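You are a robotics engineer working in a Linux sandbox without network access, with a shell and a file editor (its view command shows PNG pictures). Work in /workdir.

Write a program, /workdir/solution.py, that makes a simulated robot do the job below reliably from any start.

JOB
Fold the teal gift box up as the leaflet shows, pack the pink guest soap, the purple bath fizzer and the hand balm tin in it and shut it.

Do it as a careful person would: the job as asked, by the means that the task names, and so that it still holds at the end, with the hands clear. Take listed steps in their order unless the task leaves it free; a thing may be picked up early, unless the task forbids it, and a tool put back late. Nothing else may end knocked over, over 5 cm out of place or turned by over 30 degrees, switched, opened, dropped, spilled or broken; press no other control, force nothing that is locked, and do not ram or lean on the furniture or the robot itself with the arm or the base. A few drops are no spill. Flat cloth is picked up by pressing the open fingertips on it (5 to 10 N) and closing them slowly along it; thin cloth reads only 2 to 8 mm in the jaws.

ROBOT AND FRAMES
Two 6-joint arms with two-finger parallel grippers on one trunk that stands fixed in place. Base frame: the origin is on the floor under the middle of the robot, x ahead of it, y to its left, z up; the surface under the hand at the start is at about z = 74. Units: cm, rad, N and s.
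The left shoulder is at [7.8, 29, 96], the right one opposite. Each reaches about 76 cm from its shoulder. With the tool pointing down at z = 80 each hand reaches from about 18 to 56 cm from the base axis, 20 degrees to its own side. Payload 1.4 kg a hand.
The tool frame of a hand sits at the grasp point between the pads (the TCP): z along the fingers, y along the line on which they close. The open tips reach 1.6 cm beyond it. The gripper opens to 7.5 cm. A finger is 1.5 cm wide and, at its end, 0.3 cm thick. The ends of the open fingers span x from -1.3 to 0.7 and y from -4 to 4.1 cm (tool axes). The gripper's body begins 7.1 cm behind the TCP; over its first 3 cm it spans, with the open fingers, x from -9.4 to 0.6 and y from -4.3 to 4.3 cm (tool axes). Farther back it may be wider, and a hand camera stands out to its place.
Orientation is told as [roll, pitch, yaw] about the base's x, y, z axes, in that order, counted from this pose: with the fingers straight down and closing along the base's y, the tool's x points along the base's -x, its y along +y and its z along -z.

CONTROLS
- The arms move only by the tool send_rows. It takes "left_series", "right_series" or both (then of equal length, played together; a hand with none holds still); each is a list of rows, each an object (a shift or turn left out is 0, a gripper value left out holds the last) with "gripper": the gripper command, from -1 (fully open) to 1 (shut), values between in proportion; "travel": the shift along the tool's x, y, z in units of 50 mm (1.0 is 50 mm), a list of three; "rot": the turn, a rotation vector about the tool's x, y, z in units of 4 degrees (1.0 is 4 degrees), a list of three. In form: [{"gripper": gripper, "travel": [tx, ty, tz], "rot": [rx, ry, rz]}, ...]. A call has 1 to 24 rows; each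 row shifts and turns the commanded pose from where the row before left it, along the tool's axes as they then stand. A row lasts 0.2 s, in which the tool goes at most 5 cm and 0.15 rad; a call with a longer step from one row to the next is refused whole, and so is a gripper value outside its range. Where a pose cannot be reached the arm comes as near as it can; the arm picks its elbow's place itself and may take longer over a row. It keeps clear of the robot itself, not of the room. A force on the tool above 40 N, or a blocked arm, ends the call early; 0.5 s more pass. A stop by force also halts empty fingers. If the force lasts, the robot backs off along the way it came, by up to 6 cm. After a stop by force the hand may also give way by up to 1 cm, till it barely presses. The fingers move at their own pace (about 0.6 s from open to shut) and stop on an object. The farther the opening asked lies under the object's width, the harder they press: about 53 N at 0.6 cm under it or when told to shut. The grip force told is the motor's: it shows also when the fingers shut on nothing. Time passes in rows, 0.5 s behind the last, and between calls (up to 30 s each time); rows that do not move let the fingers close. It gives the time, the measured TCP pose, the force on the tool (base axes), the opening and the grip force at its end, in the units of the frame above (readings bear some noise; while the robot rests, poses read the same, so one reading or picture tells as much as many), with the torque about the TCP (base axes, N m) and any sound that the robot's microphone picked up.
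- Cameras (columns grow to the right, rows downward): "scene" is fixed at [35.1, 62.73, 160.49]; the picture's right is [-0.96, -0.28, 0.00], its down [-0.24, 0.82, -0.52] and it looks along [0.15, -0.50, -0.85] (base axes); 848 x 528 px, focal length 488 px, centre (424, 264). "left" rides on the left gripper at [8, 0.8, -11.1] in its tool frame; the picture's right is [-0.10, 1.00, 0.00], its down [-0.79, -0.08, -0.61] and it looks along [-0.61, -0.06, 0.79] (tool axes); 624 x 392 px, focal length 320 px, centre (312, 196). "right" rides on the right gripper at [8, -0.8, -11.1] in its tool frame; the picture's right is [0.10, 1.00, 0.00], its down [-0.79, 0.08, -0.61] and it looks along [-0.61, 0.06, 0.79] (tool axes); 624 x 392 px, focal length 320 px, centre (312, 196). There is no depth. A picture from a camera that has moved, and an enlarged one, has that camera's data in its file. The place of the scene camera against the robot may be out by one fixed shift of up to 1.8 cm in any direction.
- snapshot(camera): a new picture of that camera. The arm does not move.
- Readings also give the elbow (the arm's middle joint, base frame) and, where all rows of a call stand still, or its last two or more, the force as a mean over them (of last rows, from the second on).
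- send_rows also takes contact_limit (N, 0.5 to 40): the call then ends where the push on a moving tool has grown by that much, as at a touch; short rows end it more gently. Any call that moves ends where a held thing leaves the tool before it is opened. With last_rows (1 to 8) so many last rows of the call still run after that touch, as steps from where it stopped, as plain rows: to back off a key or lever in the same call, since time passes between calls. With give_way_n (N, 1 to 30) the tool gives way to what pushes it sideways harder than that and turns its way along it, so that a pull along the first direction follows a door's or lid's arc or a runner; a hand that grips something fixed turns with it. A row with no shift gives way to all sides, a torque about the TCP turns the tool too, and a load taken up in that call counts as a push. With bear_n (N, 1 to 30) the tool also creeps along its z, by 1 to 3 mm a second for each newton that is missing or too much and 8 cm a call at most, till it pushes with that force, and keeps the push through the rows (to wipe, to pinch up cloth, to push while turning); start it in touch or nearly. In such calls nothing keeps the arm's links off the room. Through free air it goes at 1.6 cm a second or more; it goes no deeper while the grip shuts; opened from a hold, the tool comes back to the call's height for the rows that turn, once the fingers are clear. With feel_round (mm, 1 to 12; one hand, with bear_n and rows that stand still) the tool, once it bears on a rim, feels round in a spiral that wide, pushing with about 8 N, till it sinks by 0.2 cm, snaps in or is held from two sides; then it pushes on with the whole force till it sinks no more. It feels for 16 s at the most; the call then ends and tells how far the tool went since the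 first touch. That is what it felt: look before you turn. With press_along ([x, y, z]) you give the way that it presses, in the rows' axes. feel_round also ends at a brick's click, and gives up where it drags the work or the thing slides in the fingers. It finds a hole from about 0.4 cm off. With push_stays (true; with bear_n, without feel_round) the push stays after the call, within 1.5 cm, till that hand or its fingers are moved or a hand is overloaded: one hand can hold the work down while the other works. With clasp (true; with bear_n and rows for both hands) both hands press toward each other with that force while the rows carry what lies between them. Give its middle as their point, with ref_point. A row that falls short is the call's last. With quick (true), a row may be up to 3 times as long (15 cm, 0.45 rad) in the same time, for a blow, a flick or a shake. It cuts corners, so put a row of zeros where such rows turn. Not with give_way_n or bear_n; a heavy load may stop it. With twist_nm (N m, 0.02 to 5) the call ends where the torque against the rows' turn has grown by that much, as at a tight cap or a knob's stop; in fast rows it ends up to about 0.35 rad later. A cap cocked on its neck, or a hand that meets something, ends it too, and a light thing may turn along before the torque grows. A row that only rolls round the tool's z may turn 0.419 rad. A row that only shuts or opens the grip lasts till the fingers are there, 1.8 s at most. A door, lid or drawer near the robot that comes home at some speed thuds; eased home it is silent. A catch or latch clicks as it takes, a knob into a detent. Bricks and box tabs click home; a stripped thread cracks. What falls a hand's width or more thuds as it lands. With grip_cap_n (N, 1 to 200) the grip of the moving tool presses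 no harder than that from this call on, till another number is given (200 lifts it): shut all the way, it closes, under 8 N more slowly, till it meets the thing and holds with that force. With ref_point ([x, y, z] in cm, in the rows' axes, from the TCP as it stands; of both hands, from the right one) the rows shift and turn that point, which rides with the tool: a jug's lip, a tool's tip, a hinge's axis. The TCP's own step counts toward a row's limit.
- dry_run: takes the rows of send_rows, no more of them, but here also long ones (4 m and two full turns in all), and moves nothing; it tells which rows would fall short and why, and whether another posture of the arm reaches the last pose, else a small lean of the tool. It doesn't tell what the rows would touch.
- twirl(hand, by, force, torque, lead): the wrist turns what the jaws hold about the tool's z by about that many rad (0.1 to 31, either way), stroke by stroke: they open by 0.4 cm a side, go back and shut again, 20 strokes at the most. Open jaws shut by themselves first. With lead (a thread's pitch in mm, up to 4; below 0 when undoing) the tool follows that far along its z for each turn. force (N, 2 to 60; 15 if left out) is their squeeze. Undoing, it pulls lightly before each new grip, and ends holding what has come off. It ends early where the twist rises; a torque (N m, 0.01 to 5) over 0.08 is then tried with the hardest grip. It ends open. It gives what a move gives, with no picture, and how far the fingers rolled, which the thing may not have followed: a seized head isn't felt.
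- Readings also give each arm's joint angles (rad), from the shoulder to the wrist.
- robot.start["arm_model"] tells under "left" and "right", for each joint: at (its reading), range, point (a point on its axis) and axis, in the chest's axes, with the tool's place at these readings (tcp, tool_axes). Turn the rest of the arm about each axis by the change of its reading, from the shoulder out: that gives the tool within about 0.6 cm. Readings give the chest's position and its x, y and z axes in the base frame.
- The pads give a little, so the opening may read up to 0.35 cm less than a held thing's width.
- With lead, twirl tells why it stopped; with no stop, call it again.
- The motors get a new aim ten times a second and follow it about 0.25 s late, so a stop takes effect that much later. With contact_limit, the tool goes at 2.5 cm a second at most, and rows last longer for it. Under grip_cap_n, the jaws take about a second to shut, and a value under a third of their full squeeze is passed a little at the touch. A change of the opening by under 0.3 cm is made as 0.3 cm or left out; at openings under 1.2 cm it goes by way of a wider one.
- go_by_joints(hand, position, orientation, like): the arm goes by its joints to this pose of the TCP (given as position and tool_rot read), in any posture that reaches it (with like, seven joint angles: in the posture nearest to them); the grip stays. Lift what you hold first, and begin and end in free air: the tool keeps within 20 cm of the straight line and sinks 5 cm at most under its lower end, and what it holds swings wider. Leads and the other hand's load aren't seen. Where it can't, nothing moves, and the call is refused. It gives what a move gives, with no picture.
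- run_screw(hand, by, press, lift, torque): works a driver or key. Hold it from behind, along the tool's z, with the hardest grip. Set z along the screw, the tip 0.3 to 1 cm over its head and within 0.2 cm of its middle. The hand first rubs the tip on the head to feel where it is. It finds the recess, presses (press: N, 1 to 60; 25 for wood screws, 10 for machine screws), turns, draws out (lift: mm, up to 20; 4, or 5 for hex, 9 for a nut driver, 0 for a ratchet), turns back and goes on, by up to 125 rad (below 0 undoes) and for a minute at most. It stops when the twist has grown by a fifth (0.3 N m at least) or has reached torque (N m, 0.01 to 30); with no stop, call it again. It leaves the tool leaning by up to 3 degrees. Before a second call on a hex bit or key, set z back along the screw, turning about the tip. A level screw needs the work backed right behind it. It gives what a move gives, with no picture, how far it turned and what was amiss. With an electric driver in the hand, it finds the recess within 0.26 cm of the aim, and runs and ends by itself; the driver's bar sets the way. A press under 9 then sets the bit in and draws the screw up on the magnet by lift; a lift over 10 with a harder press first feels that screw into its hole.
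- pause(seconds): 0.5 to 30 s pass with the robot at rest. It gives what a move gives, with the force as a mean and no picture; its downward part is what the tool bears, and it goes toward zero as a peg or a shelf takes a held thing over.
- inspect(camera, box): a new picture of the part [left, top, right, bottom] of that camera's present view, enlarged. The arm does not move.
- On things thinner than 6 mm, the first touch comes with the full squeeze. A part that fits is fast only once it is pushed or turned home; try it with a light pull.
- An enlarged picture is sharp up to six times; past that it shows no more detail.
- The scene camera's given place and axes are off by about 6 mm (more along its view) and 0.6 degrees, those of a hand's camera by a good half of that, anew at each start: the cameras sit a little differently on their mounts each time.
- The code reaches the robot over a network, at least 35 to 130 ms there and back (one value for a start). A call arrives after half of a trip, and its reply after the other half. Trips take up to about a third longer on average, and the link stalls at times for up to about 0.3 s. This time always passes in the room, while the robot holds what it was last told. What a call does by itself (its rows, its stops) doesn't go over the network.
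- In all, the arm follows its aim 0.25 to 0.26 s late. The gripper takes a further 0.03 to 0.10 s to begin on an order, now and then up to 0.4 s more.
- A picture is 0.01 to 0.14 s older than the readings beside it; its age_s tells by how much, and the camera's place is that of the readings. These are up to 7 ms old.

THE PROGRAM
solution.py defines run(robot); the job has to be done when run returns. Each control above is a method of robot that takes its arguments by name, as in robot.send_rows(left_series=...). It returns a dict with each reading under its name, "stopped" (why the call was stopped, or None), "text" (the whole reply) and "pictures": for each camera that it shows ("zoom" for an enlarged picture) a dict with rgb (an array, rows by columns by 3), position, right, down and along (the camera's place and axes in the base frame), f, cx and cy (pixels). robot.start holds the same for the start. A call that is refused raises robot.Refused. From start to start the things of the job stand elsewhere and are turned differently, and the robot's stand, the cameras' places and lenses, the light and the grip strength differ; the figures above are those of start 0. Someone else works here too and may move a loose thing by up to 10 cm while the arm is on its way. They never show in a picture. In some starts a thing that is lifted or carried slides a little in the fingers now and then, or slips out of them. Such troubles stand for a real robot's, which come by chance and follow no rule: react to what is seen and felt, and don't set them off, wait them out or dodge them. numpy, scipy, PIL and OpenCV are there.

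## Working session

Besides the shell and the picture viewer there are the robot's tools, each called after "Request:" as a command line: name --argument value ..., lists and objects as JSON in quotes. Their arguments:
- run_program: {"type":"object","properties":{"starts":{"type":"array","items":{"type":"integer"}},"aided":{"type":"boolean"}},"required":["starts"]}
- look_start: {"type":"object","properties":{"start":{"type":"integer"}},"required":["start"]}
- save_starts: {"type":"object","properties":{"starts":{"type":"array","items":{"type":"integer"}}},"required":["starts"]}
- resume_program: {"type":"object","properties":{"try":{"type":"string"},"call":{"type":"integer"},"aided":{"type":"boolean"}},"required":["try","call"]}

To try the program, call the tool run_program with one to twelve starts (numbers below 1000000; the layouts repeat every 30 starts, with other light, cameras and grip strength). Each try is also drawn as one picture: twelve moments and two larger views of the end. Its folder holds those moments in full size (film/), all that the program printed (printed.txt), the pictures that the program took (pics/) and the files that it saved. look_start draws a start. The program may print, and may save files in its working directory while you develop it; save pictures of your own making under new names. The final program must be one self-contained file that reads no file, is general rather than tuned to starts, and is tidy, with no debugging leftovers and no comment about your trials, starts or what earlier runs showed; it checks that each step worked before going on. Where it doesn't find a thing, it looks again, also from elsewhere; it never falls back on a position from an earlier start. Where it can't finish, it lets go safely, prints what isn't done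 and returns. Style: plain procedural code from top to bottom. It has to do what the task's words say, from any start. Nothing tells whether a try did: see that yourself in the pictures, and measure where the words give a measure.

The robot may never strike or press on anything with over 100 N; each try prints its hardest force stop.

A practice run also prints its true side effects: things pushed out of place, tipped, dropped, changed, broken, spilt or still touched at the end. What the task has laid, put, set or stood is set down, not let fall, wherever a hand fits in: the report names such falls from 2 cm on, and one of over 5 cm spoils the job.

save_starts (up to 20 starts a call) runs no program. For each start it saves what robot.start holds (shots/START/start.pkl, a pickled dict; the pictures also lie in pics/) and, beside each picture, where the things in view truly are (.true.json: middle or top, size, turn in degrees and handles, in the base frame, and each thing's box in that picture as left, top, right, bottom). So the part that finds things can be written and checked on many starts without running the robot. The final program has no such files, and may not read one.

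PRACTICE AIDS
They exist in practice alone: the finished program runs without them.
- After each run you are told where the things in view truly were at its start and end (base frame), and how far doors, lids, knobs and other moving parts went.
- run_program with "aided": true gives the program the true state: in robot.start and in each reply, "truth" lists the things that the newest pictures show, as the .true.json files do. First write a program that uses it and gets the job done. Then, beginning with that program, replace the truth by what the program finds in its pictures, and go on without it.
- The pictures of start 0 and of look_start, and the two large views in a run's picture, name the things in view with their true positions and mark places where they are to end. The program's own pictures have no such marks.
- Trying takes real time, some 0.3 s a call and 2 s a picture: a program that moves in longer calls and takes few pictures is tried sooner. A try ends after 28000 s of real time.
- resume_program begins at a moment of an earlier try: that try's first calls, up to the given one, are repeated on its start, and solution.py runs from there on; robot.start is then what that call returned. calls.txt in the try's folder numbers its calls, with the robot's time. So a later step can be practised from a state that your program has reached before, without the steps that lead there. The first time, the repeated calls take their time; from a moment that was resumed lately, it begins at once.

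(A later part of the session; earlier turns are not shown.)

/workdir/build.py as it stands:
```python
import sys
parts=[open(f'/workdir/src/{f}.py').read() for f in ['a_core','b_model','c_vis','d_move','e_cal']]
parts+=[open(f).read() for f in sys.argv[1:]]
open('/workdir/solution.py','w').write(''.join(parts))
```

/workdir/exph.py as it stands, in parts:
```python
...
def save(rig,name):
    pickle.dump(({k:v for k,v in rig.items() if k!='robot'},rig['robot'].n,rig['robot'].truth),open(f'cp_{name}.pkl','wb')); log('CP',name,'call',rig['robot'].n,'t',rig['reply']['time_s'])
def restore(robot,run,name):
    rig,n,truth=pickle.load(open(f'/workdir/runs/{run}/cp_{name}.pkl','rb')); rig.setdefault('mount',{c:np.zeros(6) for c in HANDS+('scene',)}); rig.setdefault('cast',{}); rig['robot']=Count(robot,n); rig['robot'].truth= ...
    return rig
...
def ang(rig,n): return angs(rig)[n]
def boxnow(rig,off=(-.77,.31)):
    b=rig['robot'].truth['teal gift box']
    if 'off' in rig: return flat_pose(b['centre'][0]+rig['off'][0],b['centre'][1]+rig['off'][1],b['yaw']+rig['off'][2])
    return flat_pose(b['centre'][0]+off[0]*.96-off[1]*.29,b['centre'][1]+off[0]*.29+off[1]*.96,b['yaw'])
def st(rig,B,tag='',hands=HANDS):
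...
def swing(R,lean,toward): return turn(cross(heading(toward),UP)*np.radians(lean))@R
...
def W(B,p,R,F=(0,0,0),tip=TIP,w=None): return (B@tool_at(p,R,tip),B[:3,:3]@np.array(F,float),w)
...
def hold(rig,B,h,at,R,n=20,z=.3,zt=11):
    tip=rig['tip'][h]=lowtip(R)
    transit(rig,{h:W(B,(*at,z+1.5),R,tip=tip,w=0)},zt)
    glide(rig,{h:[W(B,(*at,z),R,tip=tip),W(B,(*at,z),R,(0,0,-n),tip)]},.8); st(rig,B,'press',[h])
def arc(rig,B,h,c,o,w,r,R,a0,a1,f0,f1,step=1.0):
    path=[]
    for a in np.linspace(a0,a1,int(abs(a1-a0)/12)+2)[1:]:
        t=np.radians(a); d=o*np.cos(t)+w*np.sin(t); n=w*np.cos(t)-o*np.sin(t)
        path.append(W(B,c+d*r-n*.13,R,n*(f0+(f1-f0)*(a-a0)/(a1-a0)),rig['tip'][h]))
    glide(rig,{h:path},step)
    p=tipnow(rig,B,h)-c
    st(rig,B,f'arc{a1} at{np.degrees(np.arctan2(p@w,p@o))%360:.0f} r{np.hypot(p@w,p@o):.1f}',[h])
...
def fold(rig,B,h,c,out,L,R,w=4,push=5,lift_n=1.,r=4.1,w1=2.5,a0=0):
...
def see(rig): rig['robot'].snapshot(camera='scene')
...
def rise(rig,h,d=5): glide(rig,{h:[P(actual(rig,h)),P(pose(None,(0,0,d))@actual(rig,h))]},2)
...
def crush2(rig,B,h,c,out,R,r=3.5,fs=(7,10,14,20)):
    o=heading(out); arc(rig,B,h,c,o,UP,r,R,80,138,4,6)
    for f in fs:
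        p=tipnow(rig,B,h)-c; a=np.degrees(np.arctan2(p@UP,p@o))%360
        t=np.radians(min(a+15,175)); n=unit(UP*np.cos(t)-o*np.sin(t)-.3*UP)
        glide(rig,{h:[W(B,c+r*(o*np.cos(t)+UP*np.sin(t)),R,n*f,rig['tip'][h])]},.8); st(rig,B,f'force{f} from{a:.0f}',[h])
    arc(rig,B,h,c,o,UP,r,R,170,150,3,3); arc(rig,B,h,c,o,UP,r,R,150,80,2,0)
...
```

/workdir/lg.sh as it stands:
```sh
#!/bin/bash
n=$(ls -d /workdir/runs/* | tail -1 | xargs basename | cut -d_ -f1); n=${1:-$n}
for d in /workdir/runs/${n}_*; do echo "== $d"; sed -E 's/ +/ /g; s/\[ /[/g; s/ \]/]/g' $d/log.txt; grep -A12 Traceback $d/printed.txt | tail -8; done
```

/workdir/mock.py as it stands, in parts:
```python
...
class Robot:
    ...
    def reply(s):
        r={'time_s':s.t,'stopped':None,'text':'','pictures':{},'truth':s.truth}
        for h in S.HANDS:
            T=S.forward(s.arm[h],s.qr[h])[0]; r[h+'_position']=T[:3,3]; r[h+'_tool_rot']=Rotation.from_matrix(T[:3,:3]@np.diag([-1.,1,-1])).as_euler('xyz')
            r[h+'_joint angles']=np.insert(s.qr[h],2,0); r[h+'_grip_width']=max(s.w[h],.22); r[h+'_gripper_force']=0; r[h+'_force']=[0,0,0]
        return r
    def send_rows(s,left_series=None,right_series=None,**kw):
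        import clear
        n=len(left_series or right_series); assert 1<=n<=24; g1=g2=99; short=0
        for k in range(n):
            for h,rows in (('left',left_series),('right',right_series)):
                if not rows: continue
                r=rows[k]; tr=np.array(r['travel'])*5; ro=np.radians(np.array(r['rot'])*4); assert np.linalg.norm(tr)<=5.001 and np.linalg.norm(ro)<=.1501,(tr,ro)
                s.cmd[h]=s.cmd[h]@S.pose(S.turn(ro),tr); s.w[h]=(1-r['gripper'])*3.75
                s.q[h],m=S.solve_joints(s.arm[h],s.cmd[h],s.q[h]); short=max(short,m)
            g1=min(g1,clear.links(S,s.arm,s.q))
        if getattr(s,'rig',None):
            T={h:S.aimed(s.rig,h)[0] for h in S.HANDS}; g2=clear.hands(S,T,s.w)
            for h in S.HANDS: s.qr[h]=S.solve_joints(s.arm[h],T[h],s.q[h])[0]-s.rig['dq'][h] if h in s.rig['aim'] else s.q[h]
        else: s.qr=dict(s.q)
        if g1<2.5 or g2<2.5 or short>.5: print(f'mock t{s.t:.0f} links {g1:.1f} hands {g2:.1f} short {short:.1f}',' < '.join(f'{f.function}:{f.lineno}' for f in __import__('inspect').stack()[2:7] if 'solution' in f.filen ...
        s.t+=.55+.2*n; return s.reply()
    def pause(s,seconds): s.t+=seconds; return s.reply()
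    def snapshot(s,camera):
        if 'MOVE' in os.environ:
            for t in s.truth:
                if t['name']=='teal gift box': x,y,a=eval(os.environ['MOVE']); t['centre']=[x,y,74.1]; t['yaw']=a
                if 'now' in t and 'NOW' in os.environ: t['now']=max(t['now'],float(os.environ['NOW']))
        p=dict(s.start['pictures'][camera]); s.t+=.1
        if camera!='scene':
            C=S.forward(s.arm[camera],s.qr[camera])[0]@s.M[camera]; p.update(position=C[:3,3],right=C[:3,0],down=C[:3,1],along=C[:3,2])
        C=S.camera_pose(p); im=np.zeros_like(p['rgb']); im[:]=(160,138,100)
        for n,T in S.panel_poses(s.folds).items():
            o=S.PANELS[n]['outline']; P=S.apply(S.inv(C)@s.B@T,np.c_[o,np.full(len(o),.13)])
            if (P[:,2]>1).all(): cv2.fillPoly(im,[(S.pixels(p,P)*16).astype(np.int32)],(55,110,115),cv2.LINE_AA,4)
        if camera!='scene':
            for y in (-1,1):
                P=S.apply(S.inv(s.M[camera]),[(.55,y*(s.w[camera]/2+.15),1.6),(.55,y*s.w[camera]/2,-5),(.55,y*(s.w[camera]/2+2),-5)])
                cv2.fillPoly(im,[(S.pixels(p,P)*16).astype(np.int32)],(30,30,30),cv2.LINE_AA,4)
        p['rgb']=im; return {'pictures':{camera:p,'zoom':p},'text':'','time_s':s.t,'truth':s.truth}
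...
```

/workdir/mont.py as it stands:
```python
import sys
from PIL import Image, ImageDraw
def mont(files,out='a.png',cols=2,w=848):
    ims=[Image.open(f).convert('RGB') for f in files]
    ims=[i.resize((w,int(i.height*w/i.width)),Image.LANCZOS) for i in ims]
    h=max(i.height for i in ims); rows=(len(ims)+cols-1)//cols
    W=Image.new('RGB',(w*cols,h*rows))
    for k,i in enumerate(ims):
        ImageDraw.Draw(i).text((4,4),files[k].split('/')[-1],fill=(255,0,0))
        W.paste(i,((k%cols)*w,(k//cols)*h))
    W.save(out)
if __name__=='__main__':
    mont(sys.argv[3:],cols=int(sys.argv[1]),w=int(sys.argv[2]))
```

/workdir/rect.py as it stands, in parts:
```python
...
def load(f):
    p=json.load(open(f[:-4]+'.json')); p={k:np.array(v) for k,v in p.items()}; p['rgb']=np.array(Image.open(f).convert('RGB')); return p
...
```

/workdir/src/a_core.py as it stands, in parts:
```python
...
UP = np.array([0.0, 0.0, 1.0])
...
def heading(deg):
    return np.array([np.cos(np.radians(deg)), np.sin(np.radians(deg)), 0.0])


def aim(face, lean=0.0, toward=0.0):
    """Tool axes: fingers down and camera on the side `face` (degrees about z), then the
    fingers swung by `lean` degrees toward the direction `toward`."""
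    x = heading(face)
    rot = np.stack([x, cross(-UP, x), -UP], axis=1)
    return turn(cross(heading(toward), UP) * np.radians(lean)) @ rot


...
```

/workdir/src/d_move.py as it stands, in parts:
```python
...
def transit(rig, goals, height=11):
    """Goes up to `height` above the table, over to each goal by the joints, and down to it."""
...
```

View /workdir/runs/052_start48/film.png

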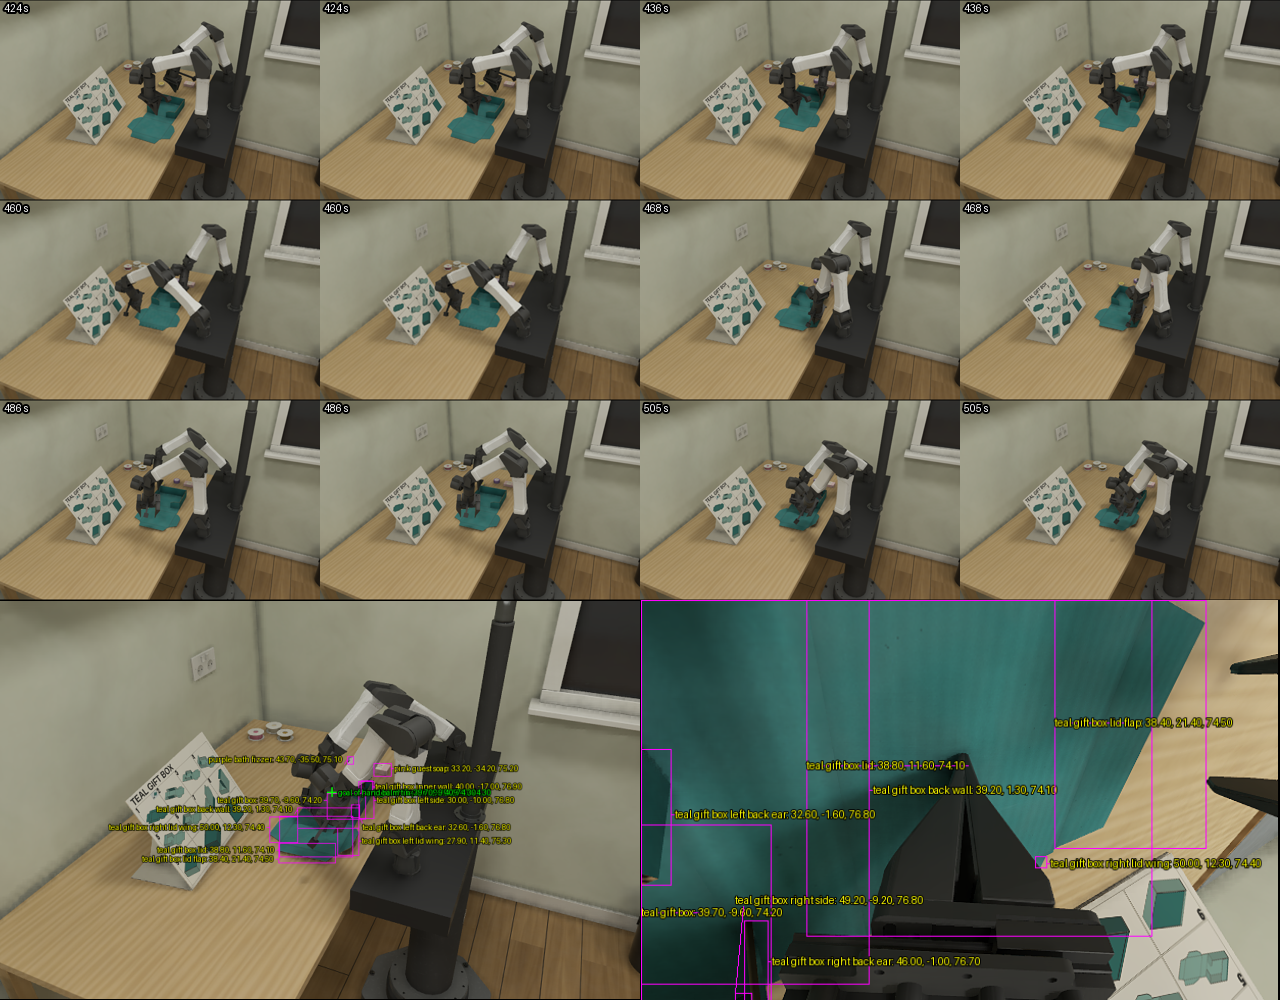

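View /workdir/start0/pics/000_scene.png

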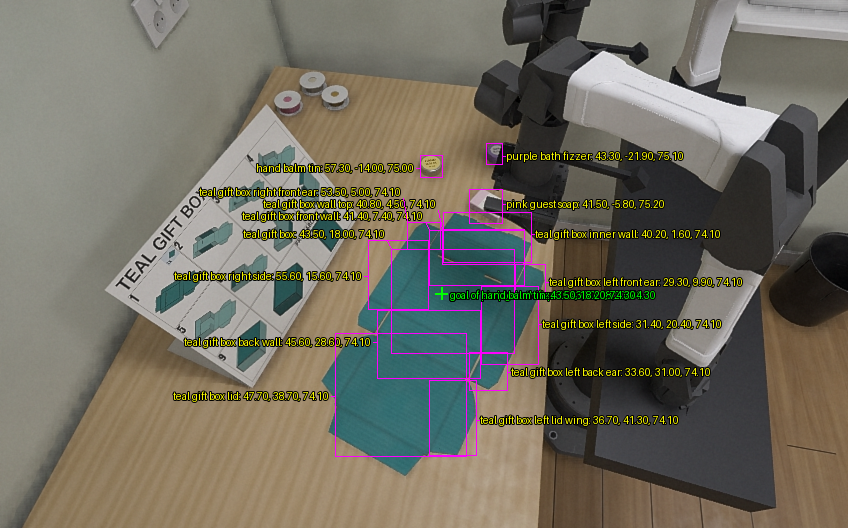

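```bash
cd /workdir && python3 -c "
import json
t=json.load(open('shots/0/pics/000_scene.true.json'))
print({k:v for k,v in t.items() if k!='things'})
for x in t['things']: print(x)
"; cat runs/052_start48/printed.txt | head -40
```

```text
{'time_s': 0.0}
{'name': 'teal gift box', 'centre': [43.5, 18.0, 74.1], 'size': [19.3, 16.3, 0.3], 'yaw': -11.0, 'tilt': 0, 'foot_top_z': [74.0, 74.3], 'box': [391, 249, 514, 353]}
{'name': 'pink guest soap', 'centre': [41.5, -5.8, 75.2], 'size': [7.8, 5.0, 2.4], 'yaw': 159.0, 'tilt': 0, 'foot_top_z': [74.0, 76.4], 'box': [469, 189, 502, 223]}
{'name': 'teal gift box inside', 'top': [43.5, 18.2, 74.3], 'size': [16.6, 12.6], 'yaw': -11.0}
{'name': 'purple bath fizzer', 'centre': [43.3, -21.9, 75.1], 'size': [4.8, 4.8, 2.2], 'yaw': -155.0, 'tilt': 0, 'foot_top_z': [74.0, 76.2], 'box': [486, 143, 502, 164]}
{'name': 'hand balm tin', 'centre': [57.3, -14.0, 75.0], 'size': [5.2, 5.2, 2.0], 'yaw': -154.0, 'tilt': 0, 'foot_top_z': [74.0, 76.0], 'box': [420, 155, 442, 177]}
{'name': 'teal gift box left front ear', 'centre': [29.3, 9.9, 74.1], 'handles': [[29.9, 7.5, 74.1]], 'moves': 'turns', 'axis': [-0.98, 0.2, 0.0], 'pivot': [29.8, 12.8, 74.1], 'now': -0.0, 'shut_open': [90.0, 0.0], 'box': [515, 264, 545, 296]}
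{'name': 'teal gift box left side', 'centre': [31.4, 20.4, 74.1], 'moves': 'turns', 'axis': [0.2, 0.98, 0.0], 'pivot': [34.1, 19.9, 74.1], 'now': 0.0, 'shut_open': [90.0, 0.0], 'box': [481, 286, 538, 364]}
{'name': 'teal gift box front wall', 'centre': [41.4, 7.4, 74.1], 'moves': 'turns', 'axis': [-0.98, 0.2, 0.0], 'pivot': [41.9, 10.0, 74.1], 'now': -0.0, 'shut_open': [90.0, 0.0], 'box': [429, 230, 524, 285]}
{'name': 'teal gift box wall top', 'centre': [40.8, 4.5, 74.1], 'moves': 'turns', 'axis': [-0.98, 0.2, 0.0], 'pivot': [40.9, 4.8, 74.1], 'now': -0.0, 'shut_open': [90.0, 0.0], 'box': [442, 229, 524, 264]}
{'name': 'teal gift box inner wall', 'centre': [40.2, 1.6, 74.1], 'handles': [[39.9, -0.2, 74.1]], 'moves': 'turns', 'axis': [-0.98, 0.2, 0.0], 'pivot': [40.7, 4.1, 74.1], 'now': -0.0, 'shut_open': [90.0, 0.0], 'box': [443, 212, 531, 262]}
{'name': 'teal gift box left back ear', 'centre': [33.6, 31.0, 74.1], 'handles': [[35.1, 33.0, 74.1]], 'moves': 'turns', 'axis': [0.98, -0.2, 0.0], 'pivot': [32.9, 28.1, 74.1], 'now': 0.0, 'shut_open': [90.0, 0.0], 'box': [469, 352, 507, 390]}
{'name': 'teal gift box back wall', 'centre': [45.6, 28.6, 74.1], 'moves': 'turns', 'axis': [0.98, -0.2, 0.0], 'pivot': [45.1, 26.0, 74.1], 'now': -0.0, 'shut_open': [90.0, 0.0], 'box': [377, 310, 480, 378]}
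{'name': 'teal gift box right front ear', 'centre': [53.5, 5.0, 74.1], 'handles': [[52.6, 2.9, 74.1]], 'moves': 'turns', 'axis': [-0.98, 0.2, 0.0], 'pivot': [54.1, 7.9, 74.1], 'now': -0.0, 'shut_open': [90.0, 0.0], 'box': [407, 222, 440, 249]}
{'name': 'teal gift box right side', 'centre': [55.6, 15.6, 74.1], 'moves': 'turns', 'axis': [-0.2, -0.98, 0.0], 'pivot': [53.0, 16.1, 74.1], 'now': 0.0, 'shut_open': [90.0, 0.0], 'box': [368, 240, 428, 309]}
{'name': 'teal gift box left lid wing', 'centre': [36.7, 41.3, 74.1], 'handles': [[35.3, 42.8, 74.1]], 'moves': 'turns', 'axis': [0.2, 0.98, 0.0], 'pivot': [38.7, 40.5, 74.1], 'now': 0.0, 'shut_open': [90.0, 0.0], 'box': [429, 380, 476, 455]}
{'name': 'teal gift box lid', 'centre': [47.7, 38.7, 74.1], 'moves': 'turns', 'axis': [0.98, -0.2, 0.0], 'pivot': [46.2, 31.2, 74.1], 'now': 0.0, 'shut_open': [90.0, 0.0], 'box': [335, 333, 466, 456]}
```

```bash
cd /workdir && ls runs/001*/pics runs/002*/pics runs/003*/pics 2>/dev/null | head -40; python3 - <<'E'
import pickle
rig,n,truth=pickle.load(open('/workdir/runs/052_start48/cp_tilted.pkl','rb'))
for k,t in truth.items(): print({a:b for a,b in t.items() if a!='box'})
E
```

```text
{'name': 'teal gift box', 'centre': [39.7, -9.6, 74.2], 'size': [19.3, 16.3, 0.3], 'yaw': 2.0, 'tilt': 0, 'foot_top_z': [74.0, 74.3]}
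{'name': 'pink guest soap', 'centre': [33.2, -34.2, 75.2], 'size': [7.8, 5.0, 2.4], 'yaw': 179.0, 'tilt': 0, 'foot_top_z': [74.0, 76.4]}
{'name': 'teal gift box inside', 'top': [39.7, -9.4, 74.3], 'size': [16.6, 12.6], 'yaw': 2.0}
{'name': 'purple bath fizzer', 'centre': [43.7, -35.5, 75.1], 'size': [4.8, 4.8, 2.2], 'yaw': 37.0, 'tilt': 0, 'foot_top_z': [74.0, 76.2]}
{'name': 'hand balm tin', 'centre': [52.4, -26.2, 75.0], 'size': [5.2, 5.2, 2.0], 'yaw': 71.0, 'tilt': 0, 'foot_top_z': [74.0, 76.0]}
{'name': 'teal gift box left side', 'centre': [30.0, -10.0, 76.8], 'moves': 'turns', 'axis': [-0.04, 1.0, 0.0], 'pivot': [30.0, -10.0, 74.2], 'now': 89.8, 'shut_open': [90.0, 0.0]}
{'name': 'teal gift box left back ear', 'centre': [32.6, -1.6, 76.8], 'handles': [[34.8, -1.1, 75.8]], 'moves': 'turns', 'axis': [0.0, 0.0, -1.0], 'pivot': [29.7, -2.1, 76.9], 'now': 81.4, 'shut_open': [90.0, 0.0]}
{'name': 'teal gift box left front ear', 'centre': [31.0, -6.6, 76.8], 'handles': [[33.2, -6.7, 75.7]], 'moves': 'turns', 'axis': [0.01, 0.0, 1.0], 'pivot': [28.0, -6.5, 76.9], 'now': 89.6, 'shut_open': [90.0, 0.0]}
{'name': 'teal gift box back wall', 'centre': [39.2, 1.3, 74.2], 'moves': 'turns', 'axis': [1.0, 0.04, 0.0], 'pivot': [39.3, -1.4, 74.2], 'now': 0.0, 'shut_open': [90.0, 0.0]}
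{'name': 'teal gift box front wall', 'centre': [40.0, -17.7, 76.8], 'moves': 'turns', 'axis': [-1.0, -0.04, 0.0], 'pivot': [40.0, -17.7, 74.1], 'now': 89.5, 'shut_open': [90.0, 0.0]}
{'name': 'teal gift box left lid wing', 'centre': [27.6, 11.4, 74.4], 'handles': [[25.9, 12.6, 74.7]], 'moves': 'turns', 'axis': [-0.04, 1.0, 0.0], 'pivot': [29.6, 11.2, 74.2], 'now': 8.3, 'shut_open': [90.0, 0.0]}
{'name': 'teal gift box wall top', 'centre': [40.0, -17.4, 79.5], 'moves': 'turns', 'axis': [-1.0, -0.04, 0.0], 'pivot': [40.0, -17.8, 79.5], 'now': 81.7, 'shut_open': [90.0, 0.0]}
{'name': 'teal gift box inner wall', 'centre': [40.0, -17.0, 76.9], 'handles': [[40.0, -17.0, 75.1]], 'moves': 'turns', 'axis': [-1.0, -0.04, 0.0], 'pivot': [40.0, -17.1, 79.6], 'now': 97.5, 'shut_open': [90.0, 0.0]}
{'name': 'teal gift box lid', 'centre': [38.8, 11.6, 74.2], 'moves': 'turns', 'axis': [1.0, 0.04, 0.0], 'pivot': [39.1, 3.9, 74.2], 'now': -0.0, 'shut_open': [90.0, 0.0]}
{'name': 'teal gift box right side', 'centre': [49.2, -9.2, 76.8], 'moves': 'turns', 'axis': [0.04, -1.0, 0.0], 'pivot': [49.3, -9.2, 74.2], 'now': 91.4, 'shut_open': [90.0, 0.0]}
{'name': 'teal gift box right back ear', 'centre': [46.0, -1.0, 76.7], 'handles': [[43.8, -0.7, 76.2]], 'moves': 'turns', 'axis': [-0.03, 0.0, 1.0], 'pivot': [48.9, -1.3, 76.9], 'now': 81.0, 'shut_open': [90.0, 0.0]}
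{'name': 'teal gift box right front ear', 'centre': [44.5, -7.3, 76.8], 'handles': [[42.2, -7.3, 76.4]], 'moves': 'turns', 'axis': [0.0, 0.0, -1.0], 'pivot': [47.4, -7.4, 76.9], 'now': 89.6, 'shut_open': [90.0, 0.0]}
{'name': 'teal gift box right lid wing', 'centre': [50.0, 12.4, 74.4], 'handles': [[51.6, 13.7, 74.6]], 'moves': 'turns', 'axis': [0.04, -1.0, 0.0], 'pivot': [48.0, 11.9, 74.2], 'now': 7.7, 'shut_open': [90.0, 0.0]}
{'name': 'teal gift box lid flap', 'centre': [38.4, 21.4, 74.5], 'handles': [[38.3, 22.8, 74.7]], 'moves': 'turns', 'axis': [1.0, 0.04, 0.0], 'pivot': [38.5, 19.2, 74.1], 'now': 9.1, 'shut_open': [90.0, 0.0]}
{'name': 'leaflet', 'centre': [71.7, 28.0, 87.3], 'size': [42.0, 19.3, 26.5], 'yaw': -84.0, 'tilt': 0, 'foot_top_z': [74.0, 100.5]}
```

```bash
cd /workdir && ls runs | head -20; ls runs/000*/pics | head -30; ls pics | head
```

```text
002_start0
003_start0
004_start0
004_start18
004_start2
005_start0
006_start0
007_start0
008_start0
009_start0
010_start18
011_start18
012_start18
013_start18
014_start18
015_start18
016_start18
017_start18
018_start18
019_start18ls: cannot access 'runs/000*/pics': No such file or directory
```

```bash
cd /workdir && ls runs/002*/pics runs/003*/pics | head -40; ls runs/002*
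```

```text
calls.txt
film.png
printed.txt
solution.py
z0.png
z1.png
z2.png
z3.png
z4.png
z5.png
z6.png
z7.png
z8.pngls: cannot access 'runs/002*/pics': No such file or directory
ls: cannot access 'runs/003*/pics': No such file or directory
```

```bash
cd /workdir && ls runs/003*; python3 mont.py 3 560 runs/002_start0/z*.png
```

```text
calls.txt
film.png
printed.txt
solution.py
```

View /workdir/a.png

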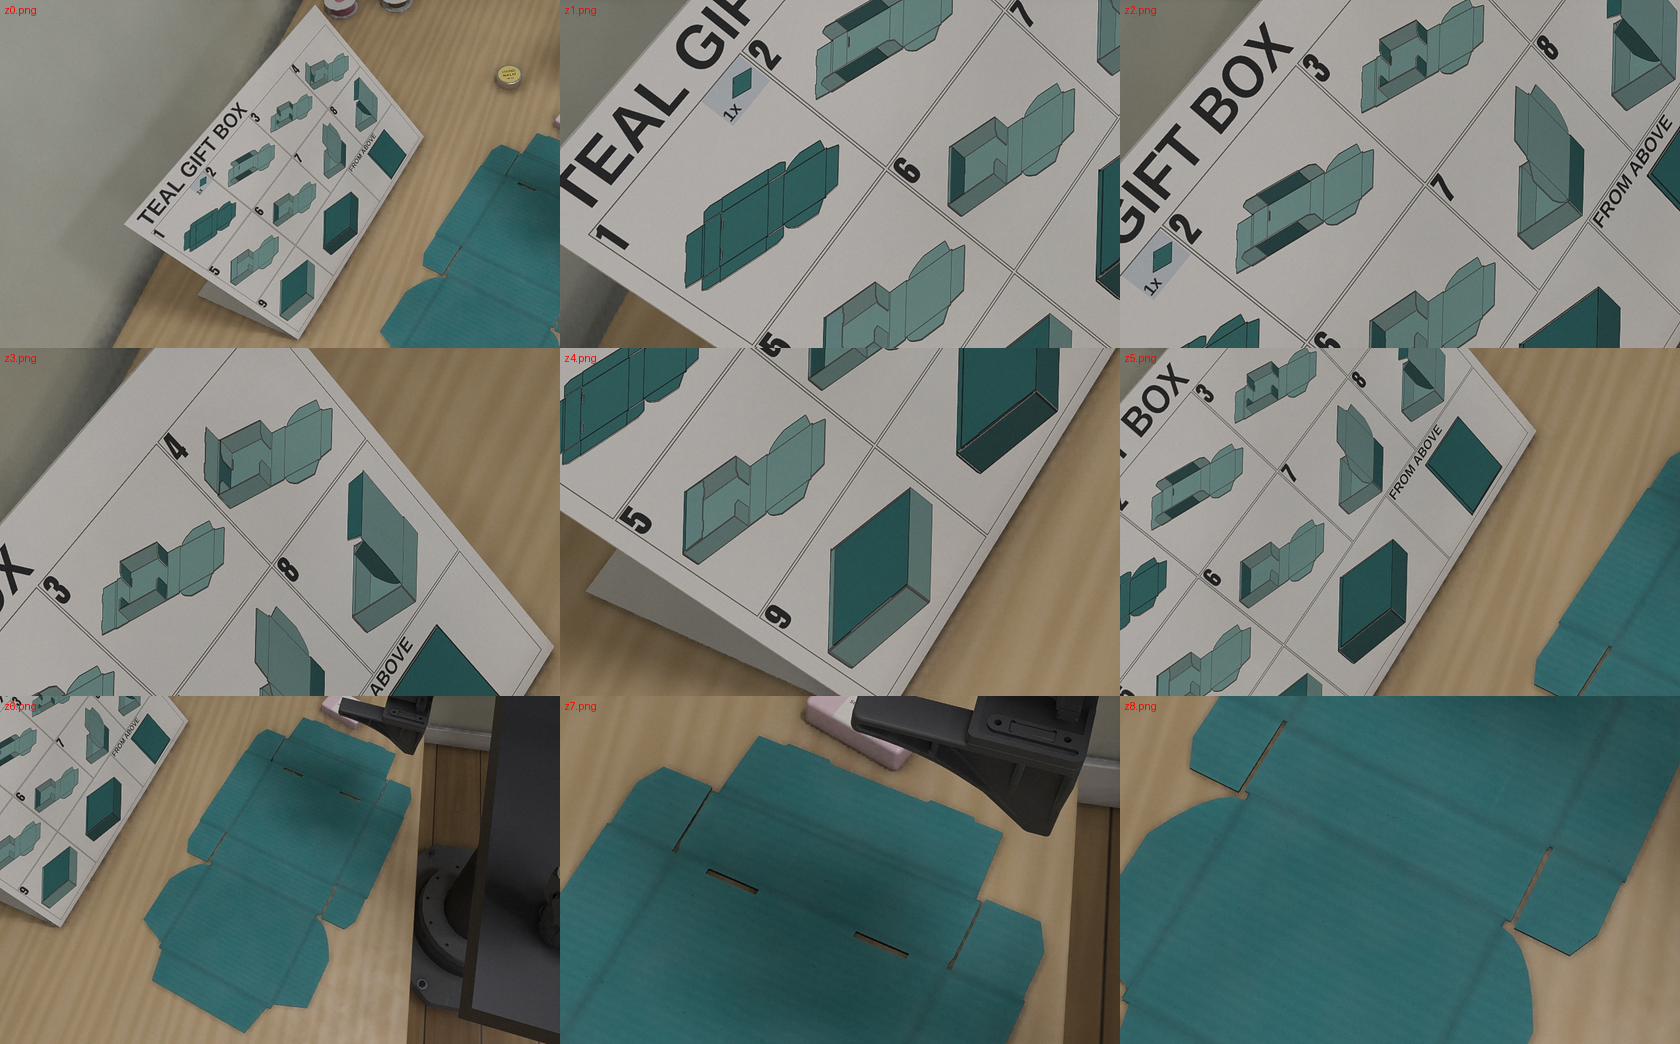

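```bash
cd /workdir && ./lg.sh 039 | grep -v sight | sed -n '1,62p' | cut -c1-150; ./lg.sh 040 | cut -c1-170 | sed -n 1,50p
```

```text
== /workdir/runs/039_start4
scene [43.5 11.5] 21.0 0.88981485 0.05831051
 misfits [0.87 0.82 1.72 0.86 1.36 0.88 1.15 0.98 1.19 1.84 1.33 1.46] {'left': array([232.71, 158.75, 400.41, 145.]), 'right': array([221.06, 148.5 ,
 left [-0.62 -0.03 -0.27 -1.23 -0.07 -0.27] [-0.39 0.05 -0.2] [-0.4 0.05 -0.03] 0.06602055
 right [-0.21 0.22 -0.18 -1.85 0.01 1.24] [0.27 -0.01 -0.26] [-0.25 0.01 -0.] 0.072007775
box [45.65 10.18] 20.95949932677149 off [0.85 0.18 -0.04] t 51.7
CP cal call 26 t 51.7
64 press R[-11.56 -1.18 0.37] F[-0.2 0.2 -12.6] box[0. 0.] 0 t0 
70 slide L[15.02 2.36 0.21] F[-4.2 0.2 -1.2] box[0. 0.] 0 t0 
71 in L[15.01 2.32 0.29] F[-4.7 -0. -1.4] box[0. 0.] 0 t0 
74 tilt L[12.06 2.38 11.93] F[-5.1 0.5 0.7] box[-1.1 -0.] 0 t27 side-=26.8 back=7.8 front=1.1 side+=5.4
77 down L[14.79 2.46 2.22] F[-4.2 -0.6 -0.9] box[-0.1 0.] 0 t4 side-=4.5 back=0.4 side+=1.7
78 off L[16.41 2.33 2.27] F[-0.7 0.1 0.4] box[-0.1 0.] 0 t3 side-=3.4 side+=1.4
80 free box[0. 0.] 0 t0 side-=6.5 back=-0.0 front=0.8
84 press L[11.43 1.09 0.54] F[-0.1 -0. -12.9] box[-0.1 0.] 0 t0 side+=-0.0
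90 slide R[-14.81 -2.24 0.03] F[3.5 0.6 -3.1] box[0. 0.] 0 t0 
91 in R[-14.81 -2.29 -0.] F[4.7 0.1 -1.7] box[0. 0.] 0 t0 
94 tilt R[-11.04 -2.52 12.19] F[3.8 0.2 -0.5] box[1.1 0.] 0 t27 side-=18.4 back=7.8 side+=27.0 wing+=3.2
97 down R[-14.48 -2.52 2.3] F[5.1 1.5 -3.3] box[0.1 -0.] 1 t4 side-=14.3 back=0.3 side+=3.8 wing+=2.1
98 off R[-15.96 -2.8 2.26] F[0.2 0.4 -0.5] box[0.1 -0.] 1 t3 side-=9.9 side+=3.3
99 free box[-0. -0.1] 1 t0 back=-0.0 side+=6.3 wing+=1.4
CP tilted call 49 t 99.3
105 press L[3.02 2.08 0.51] F[-0.4 0. -20.6] box[0. 0.] -0 t0 
110 slide R[-14.53 -3.07 -0.01] F[3.4 0.3 -3.7] box[0. 0.] -0 t0 side-=7.7
111 in R[-14.55 -3.09 -0.01] F[5.5 0.1 -2.3] box[0. 0.] -0 t0 
113 up20 R[-14.12 -3.13 1.66] F[6. -0.1 3.5] box[0.1 -0.] -0 t0 side-=27.6
114 up35 R[-13.22 -3.15 2.96] F[4.3 -0.3 3.1] box[0.1 0.1] -0 t0 side-=43.7
116 up80 R[-9.73 -3.17 4.71] F[4. 1. -1.8] box[0.1 0.1] -0 t0 side-=88.3
118 arc138 at133 r4.5 R[-6.26 -3.12 3.38] F[3.5 0.7 -4.5] box[0.1 0.1] -0 t0 be-=-1.8 side-=135.5 fe-=-1.9 front=0.3
119 force12 from133 R[-6.01 -3.1 3.06] F[6.3 0.2 -10.3] box[0.1 0.1] -0 t0 be-=-12.3 side-=140.9 fe-=-12.3
120 force17 from138 R[-5.76 -3.03 2.78] F[7.8 -0.1 -14.9] box[0.1 0.1] -0 t0 be-=-24.8 side-=146.0 fe-=-24.8
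121 force21 from143 R[-5.45 -3.03 2.39] F[7.9 -0.5 -18.4] box[0.1 0.1] -0 t0 be-=-46.3 side-=152.4 fe-=-46.3
122 force25 from150 R[-5.12 -2.98 1.83] F[6.9 -1. -22.] box[0.1 0.1] -0 t0 be-=-78.2 side-=161.2 fe-=-78.3
123 force29 from158 R[-5.22 -3.03 1.38] F[5.6 -0.7 -28.3] box[0.1 0.1] -0 t0 be-=-78.9 side-=161.8 fe-=-78.9
125 arc140 at147 r4.5 R[-5.5 -3.06 2.61] F[0.4 -0.9 0.1] box[0.1 0.1] -0 t0 be-=-46.7 side-=148.7 fe-=-46.7
127 arc75 at73 r4.2 R[-10.52 -3.26 4.13] F[0.4 0. -0.3] box[0.1 0.1] -0 t0 be-=-40.8 side-=91.2 fe-=-40.8
137 press R[-2.17 0.75 0.54] F[0.2 -0.2 -21.7] box[-0. -0.1] -0 t0 side-=89.6 wing-=1.4
144 slide L[14.83 3.4 0.27] F[-3.7 -0.1 -2.] box[-0. -0.1] -0 t0 
145 in L[14.81 3.42 0.26] F[-5.1 0. -1.4] box[-0.1 -0.1] -0 t0 
147 up20 L[14.33 3.42 2.15] F[-5.8 0. 2.2] box[-0.1 -0.1] -0 t0 side+=27.4
148 up35 L[13.9 3.47 2.79] F[-5. 0.5 2.8] box[-0.1 -0.1] -0 t0 side+=36.6
150 up80 L[11.18 3.45 4.77] F[-4.1 -0.4 -0.7] box[-0.1 -0.1] -0 t0 side+=73.3
151 arc138 at135 r4.3 L[6.52 3.3 3.47] F[-3.7 0.3 -3.6] box[-0.1 -0.1] -0 t0 be+=-2.9 side+=136.1 fe+=-3.0
153 force12 from135 L[6.23 3.28 3.07] F[-6.7 0.8 -9.5] box[-0.1 -0.1] -0 t0 be+=-16.2 side+=142.7 fe+=-16.2
154 force17 from141 L[6.02 3.33 2.74] F[-8.2 0.8 -14.8] box[-0.1 -0.1] -0 t0 be+=-30.3 side+=148.1 fe+=-30.4
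155 force21 from146 L[5.44 3.38 1.89] F[-8.8 1.3 -17.2] box[-0.1 -0.1] -0 t0 be+=-69.4 side+=159.5 fe+=-69.4
157 arc140 at149 r4.2 L[5.93 3.54 2.59] F[-1.8 0.5 -0.3] box[-0.1 -0.1] -0 t0 be+=-48.3 side+=149.3 fe+=-48.4
159 arc75 at74 r4.5 L[10.78 3.39 4.73] F[-0. -0.3 -0.4] box[-0.1 -0.1] -0 t0 be+=-36.2 side+=86.6 fe+=-36.2
CP sides call 82 t 158.6
== /workdir/runs/039_start48
scene [39. 13.5] 18.0 0.8627429 0.047112286
 misfits [0.91 0.85 1.19 0.71 1.55 0.91 0.76 1.39 0.95 3.5 1.26 2.03] {'left': array([223.31, 161.75, 393.91, 147.]), 'right': array([230.26, 142.25, 
 left [-1.26 0.14 0.42 3.06 1.2 6.16] [-0.06 0.01 0.02] [0.1 0.26 0.06] 0.070591986
 right [0.43 0.2 0.31 -0. -1.63 -4.92] [-0.04 0.12 -0.42] [-0.74 -0.13 -0.1] 0.04276836
box [40.62 12.23] 17.72801255220953 off [-0.98 0.63 0.73] t 48.3
CP cal call 26 t 48.3
60 press R[-11.66 -1.08 0.33] F[0. 0. -12.2] box[0. 0.] -0 t0 
66 slide L[14.95 2.31 0.11] F[-3.4 0.1 -2.2] box[0. 0.] -0 t0 
67 in L[14.92 2.27 0.1] F[-4.7 0.3 -1.2] box[0. 0.] -0 t0 
70 tilt L[12.02 2.18 12.09] F[-5.2 0.9 -0.1] box[-1.2 0.1] -0 t28 side-=27.4 back=7.9 front=1.2 side+=5.5
73 down L[14.81 2.35 2.13] F[-4.4 -0.2 -1.3] box[-0.1 0.] -0 t4 side-=4.5 back=0.4 side+=1.6
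74 off L[16.38 2.11 2.39] F[-0.4 0. -0.] box[-0.1 0.] -0 t3 side-=3.5
== /workdir/runs/040_start48
 grip right 4.99 12.6
 grip right 6.49 0.0
 grip right 4.71 13.6
 grip right 6.51 0.0
 grip left 0.23 24.6
202 pinched L[-9.82 3.94 3.44] F[0.2 0.2 -0.4] box[0.1 -0.] 0 t0 
205 dragged L[-9.82 4.16 3.56] F[0.1 0.1 -0.7] box[-0.2 0.6] 1 t0 side-=88.5 front=0.0 side+=87.5
 grip left 3.04 0.0
207 left L[-9.9 4.14 7.07] F[-0.5 0.1 1.6] box[-0.2 0.6] 1 t0 
[39.82 0.63 74.] 0.7280125522095311
CP dragged call 110 t 206.7
212 press L[-0.06 17.11 0.31] F[0.6 -0.4 -9.8] box[0. 0.] -0 t0 
 ear front ear- -40.2 15.799999999999997
 grip right 0.23 25.4
222 pinched R[-10.25 -9.8 3.75] F[-1.5 0.6 -1.9] box[-0.8 -0.1] -2 t0 side-=84.2 fe-=16.0 back=-0.3 front=0.9 lid=0.4
227 to160 R[-9.04 -5.88 3.74] F[1.1 0.4 -1.8] box[-0.4 -0.1] -1 t0 side-=87.9 be-=-34.7 fe-=155.1 back=-0.0 lid=0.0
229 to90 R[-7.71 -7.97 3.79] F[1.2 0.2 -2.] box[-0.4 -0.1] -1 t0 fe-=91.3
 grip right 2.53 0.0
231 left R[-7.1 -7.78 7.21] F[0.3 -0.4 1.] box[-0.4 -0.1] -1 t0 fe-=80.8
 ear front ear+ -38.7 -38.7
 grip right 0.25 19.5
242 pinched R[11.64 -10.09 3.23] F[-0. -0.1 0.] box[-0.1 -0.1] -0 t0 lid=0.5 side+=88.9
249 to160 R[6.13 -6.62 3.4] F[2.6 3.2 -1.] box[-1.5 0.7] -8 t0 back=-1.5 front=0.6 lid=1.1 side+=80.0 be+=-36.0 fe+=130.0
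252 to90 R[5.76 -8.28 4.07] F[1. 0.2 -2.] box[-1.1 0.7] -7 t1 back=-2.0 lid=2.8 side+=78.9 fe+=83.9
 grip right 2.46 0.5
254 left R[6.89 -7.85 7.14] F[0.2 -0.2 0.5] box[-1.1 0.7] -7 t0 back=-1.7 front=0.2 lid=1.4 side+=79.6 be+=-35.5 fe+=70.0
265 press R[-0.64 -16.77 0.13] F[0.1 0.1 -11.4] box[0. 0.] -0 t0 side-=87.6 fe-=80.5
 ear back ear+ -35.5 -35.5
 grip left 0.23 57.9
274 pinched L[11.97 10.39 2.81] F[-0.2 0. 0.2] box[-0.1 0.1] -0 t1 back=0.6 front=-2.4 top=0.5 inner=1.3 lid=-0.0 side+=85.8 be+=-35.8
281 to160 L[4.75 6.56 3.24] F[3.5 -3.2 -0.] box[-2.1 -0.5] 10 t0 back=-0.0 front=0.0 top=-0.1 inner=0.1 side+=78.9 be+=128.6
284 to90 L[5.48 8.25 3.54] F[1.2 0. -0.5] box[-0.8 -0.5] 7 t1 back=-1.1 front=0.7 side+=78.5 be+=84.1
 grip left 2.46 0.0
286 left L[6.73 7.94 6.98] F[-0.2 0.4 1.2] box[-0.8 -0.5] 7 t0 back=-0.1 front=0.0 be+=69.0
 ear back ear- -34.7 5.299999999999997
 grip left 0.21 58.2
294 pinched L[-10.54 10.68 3.19] F[-1.8 -0.8 1.7] box[-0.7 0.1] 2 t0 side-=85.9 be-=5.7 fe+=69.7
300 to160 L[-8.54 3.98 3.3] F[0.2 1.5 0.1] box[-0.3 0.1] -0 t0 side-=87.7 be-=159.3 back=0.5 front=-1.8 top=0.6 inner=0.7
303 to90 L[-6.3 7.57 3.23] F[-0.6 0.5 1.3] box[-0.3 0.1] -0 t0 side-=88.0 be-=90.8 back=0.2 front=-0.7 top=0.3 inner=0.2
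 grip left 2.55 0.0
305 left L[-7.06 8. 7.12] F[0.1 -0. 1.5] box[-0.3 0.1] -0 t0 be-=82.2
CP ears call 145 t 304.6
305 look box[-0.3 0.1] -0 t0 
```

```bash
cd /workdir && cat > exp.py <<'E'

def run(robot):
    rig=restore(robot,'052_start48','tilted'); B=boxnow(rig)
    hold(rig,B,'left',(3,27.5),swing(aim(90,35,270),20,180))
    R=swing(aim(270,30,90),15,0)
    c=fold(rig,B,'right',(-9.2,23.5),180,4.4,R,w=4,r=3.5,lift_n=1.1,push=5.5)
    if ang(rig,'wing-')<40: return
    crush2(rig,B,'right',c,180,R)
    rise(rig,'left'); transit(rig,{'left':W(B,(8,38,12),aim(90,25,270),w=7.5)}); see(rig); st(rig,B,'free',[]); B=boxnow(rig); save(rig,'wing')
    hold(rig,B,'right',(-1,19.2),aim(180,32,90),22)
    R=swing(aim(90,36,270),12,180)
    c=fold(rig,B,'left',(9.2,25),0,4.4,R,w=7,r=3.5,lift_n=1.1,push=5.5)
    if ang(rig,'wing+')<40: return
    crush2(rig,B,'left',c,0,R); save(rig,'wings')
    R=swing(aim(180,25,270),8,0)
    c=fold(rig,B,'left',(3,28.8),90,4.45,R,w=7,r=3.5,lift_n=1.3,push=6.5)
    if ang(rig,'flap')<40: return
    arc(rig,B,'left',c,heading(90),UP,3.5,R,80,125,5,6); arc(rig,B,'left',c,heading(90),UP,3.5,R,125,55,3,0); see(rig); st(rig,B,'free',[]); save(rig,'flap')
E
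python3 build.py exph.py exp.py && NOW=50 MOVE=39.7,-9.6,2 python3 mock.py 18 052_start48 tilted
```

```text
15 up20 R[-13.66  23.72   1.2 ] F[ 7.6 -0.   2.8] box[0. 0.] 0 t0 
16 up35 R[-12.99  23.74   2.26] F[ 6.3 -0.   2.1] box[0. 0.] 0 t0 
17 up80 R[-9.78 23.78  3.25] F[ 4.2 -0.   0.7] box[0. 0.] 0 t0 
done 17.350000000000005 cpu 0.15204238891601562
```

```bash
cd /workdir && python3 - <<'E'
s=open('mock.py').read()
s=s.replace("        s.t+=.55+.2*n; return s.reply()","        for t in s.truth:\n            if 'now' in t and 'NOW' in os.environ: t['now']=max(t['now'],float(os.environ['NOW']))\n        s.t+=.55+.2*n; return s.reply()")
open('mock.py','w').write(s)
E
NOW=50 MOVE=39.7,-9.6,2 python3 mock.py 18 052_start48 tilted
```

```text
72 arc55 at53 r3.5 L[ 3.09 30.32  2.75] F[-0.   0.   0.1] box[0. 0.] 0 t0 
72 free box[0. 0.] 0 t0 
CP flap call 280 t 72.14999999999999
done 72.24999999999999 cpu 0.6077063083648682
```

Request:
resume_program --try "052_start48" --call 235 --aided true

```text
start 48: the program ran to its end; ended at 558 s after 42 calls; force stops 0; side effects: wb box lid is still touched; picture: runs/053_start48/film.png
truly, at the start (base frame, cm): teal gift box middle [41.6, 11.6, 74.1], turned 17.0 degrees; pink guest soap middle [29.4, -14.4, 75.2], turned -113.0 degrees; teal gift box inside top [41.5, 11.8, 74.3], turned 17.0 degrees; purple bath fizzer middle [48.6, -14.2, 75.1], turned 37.0 degrees; hand balm tin middle [52.4, -26.2, 75.0], turned 71.0 degrees; teal gift box left side middle [29.8, 8.0, 74.1], turned to 0.0 degrees (shut 90.0, open 0.0); teal gift box left back ear middle [26.7, 18.3, 74.1], turned to 0.0 degrees (shut 90.0, open 0.0); teal gift box left front ear middle [32.9, -2.3, 74.1], turned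 to -0.0 degrees (shut 90.0, open 0.0); teal gift box back wall middle [38.4, 22.0, 74.1], turned to -0.0 degrees (shut 90.0, open 0.0); teal gift box front wall middle [44.7, 1.2, 74.1], turned to -0.0 degrees (shut 90.0, open 0.0); teal gift box left lid wing middle [24.5, 28.9, 74.1], turned to 0.0 degrees (shut 90.0, open 0.0); teal gift box wall top middle [45.6, -1.6, 74.1], turned to -0.0 degrees (shut 90.0, open 0.0); teal gift box inner wall middle [46.4, -4.4, 74.1], turned to -0.0 degrees (shut 90.0, open 0.0); teal gift box lid middle [35.4, 31.8, 74.1], turned to 0.0 degrees (shut 90.0, open 0.0); teal gift box right side middle [53.3, 15.2, 74.1], turned to 0.0 degrees (shut 90.0, open 0.0); teal gift box right back ear middle [50.2, 25.5, 74.1], turned to 0.0 degrees (shut 90.0, open 0.0)
truly, at the end (base frame, cm): teal gift box middle [39.7, -9.6, 74.2], turned 2.0 degrees; pink guest soap middle [33.2, -34.2, 75.2], turned 179.0 degrees; teal gift box inside top [39.7, -9.4, 74.3], turned 2.0 degrees; purple bath fizzer middle [43.7, -35.5, 75.1], turned 37.0 degrees; hand balm tin middle [52.4, -26.2, 75.0], turned 71.0 degrees; teal gift box lid middle [38.8, 11.6, 74.1], turned to 0.0 degrees (shut 90.0, open 0.0); teal gift box left lid wing middle [29.9, 11.5, 76.2], turned to 98.1 degrees (shut 90.0, open 0.0); teal gift box lid flap middle [38.4, 21.0, 75.4], turned to 32.9 degrees (shut 90.0, open 0.0); teal gift box back wall middle [39.2, 1.3, 74.1], turned to -0.0 degrees (shut 90.0, open 0.0); teal gift box left back ear middle [32.6, -1.6, 76.8], turned to 81.4 degrees (shut 90.0, open 0.0); teal gift box right lid wing middle [49.1, 12.3, 75.9], turned to 58.2 degrees (shut 90.0, open 0.0); teal gift box right back ear middle [46.0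, -1.0, 76.7], turned to 81.0 degrees (shut 90.0, open 0.0); teal gift box left side middle [30.0, -10.0, 76.8], turned to 89.8 degrees (shut 90.0, open 0.0); teal gift box right side middle [49.3, -9.2, 76.8], turned to 91.4 degrees (shut 90.0, open 0.0); teal gift box inner wall middle [40.0, -17.0, 76.9], turned to 97.5 degrees (shut 90.0, open 0.0); teal gift box wall top middle [40.0, -17.4, 79.5], turned to 81.7 degrees (shut 90.0, open 0.0)
truly, parts that move: teal gift box left side turns from 90 (shut) to 0 (open) degrees: 0 at the start, 0 to 90.3 on the way, 89.8 at the end; teal gift box left back ear turns from 90 (shut) to 0 (open) degrees: 0 at the start, 0 to 81.4 on the way, 81.4 at the end; teal gift box left front ear turns from 90 (shut) to 0 (open) degrees: -0 at the start, -0 to -0 on the way, -0 at the end; teal gift box back wall turns from 90 (shut) to 0 (open) degrees: -0 at the start, -2.4 to 0.6 on the way, -0 at the end; teal gift box front wall turns from 90 (shut) to 0 (open) degrees: -0 at the start, -0 to 89.5 on the way, 89.5 at the end; teal gift box left lid wing turns from 90 (shut) to 0 (open) degrees: 0 at the start, 0 to 172 on the way, 98.1 at the end; teal gift box wall top turns from 90 (shut) to 0 (open) degrees: -0 at the start, -0 to 81.7 on the way, 81.7 at the end; teal gift box inner wall turns from 90 (shut) to 0 (open) degrees: -0 at the start, -0 to 97.5 on the way, 97.5 at the end
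```

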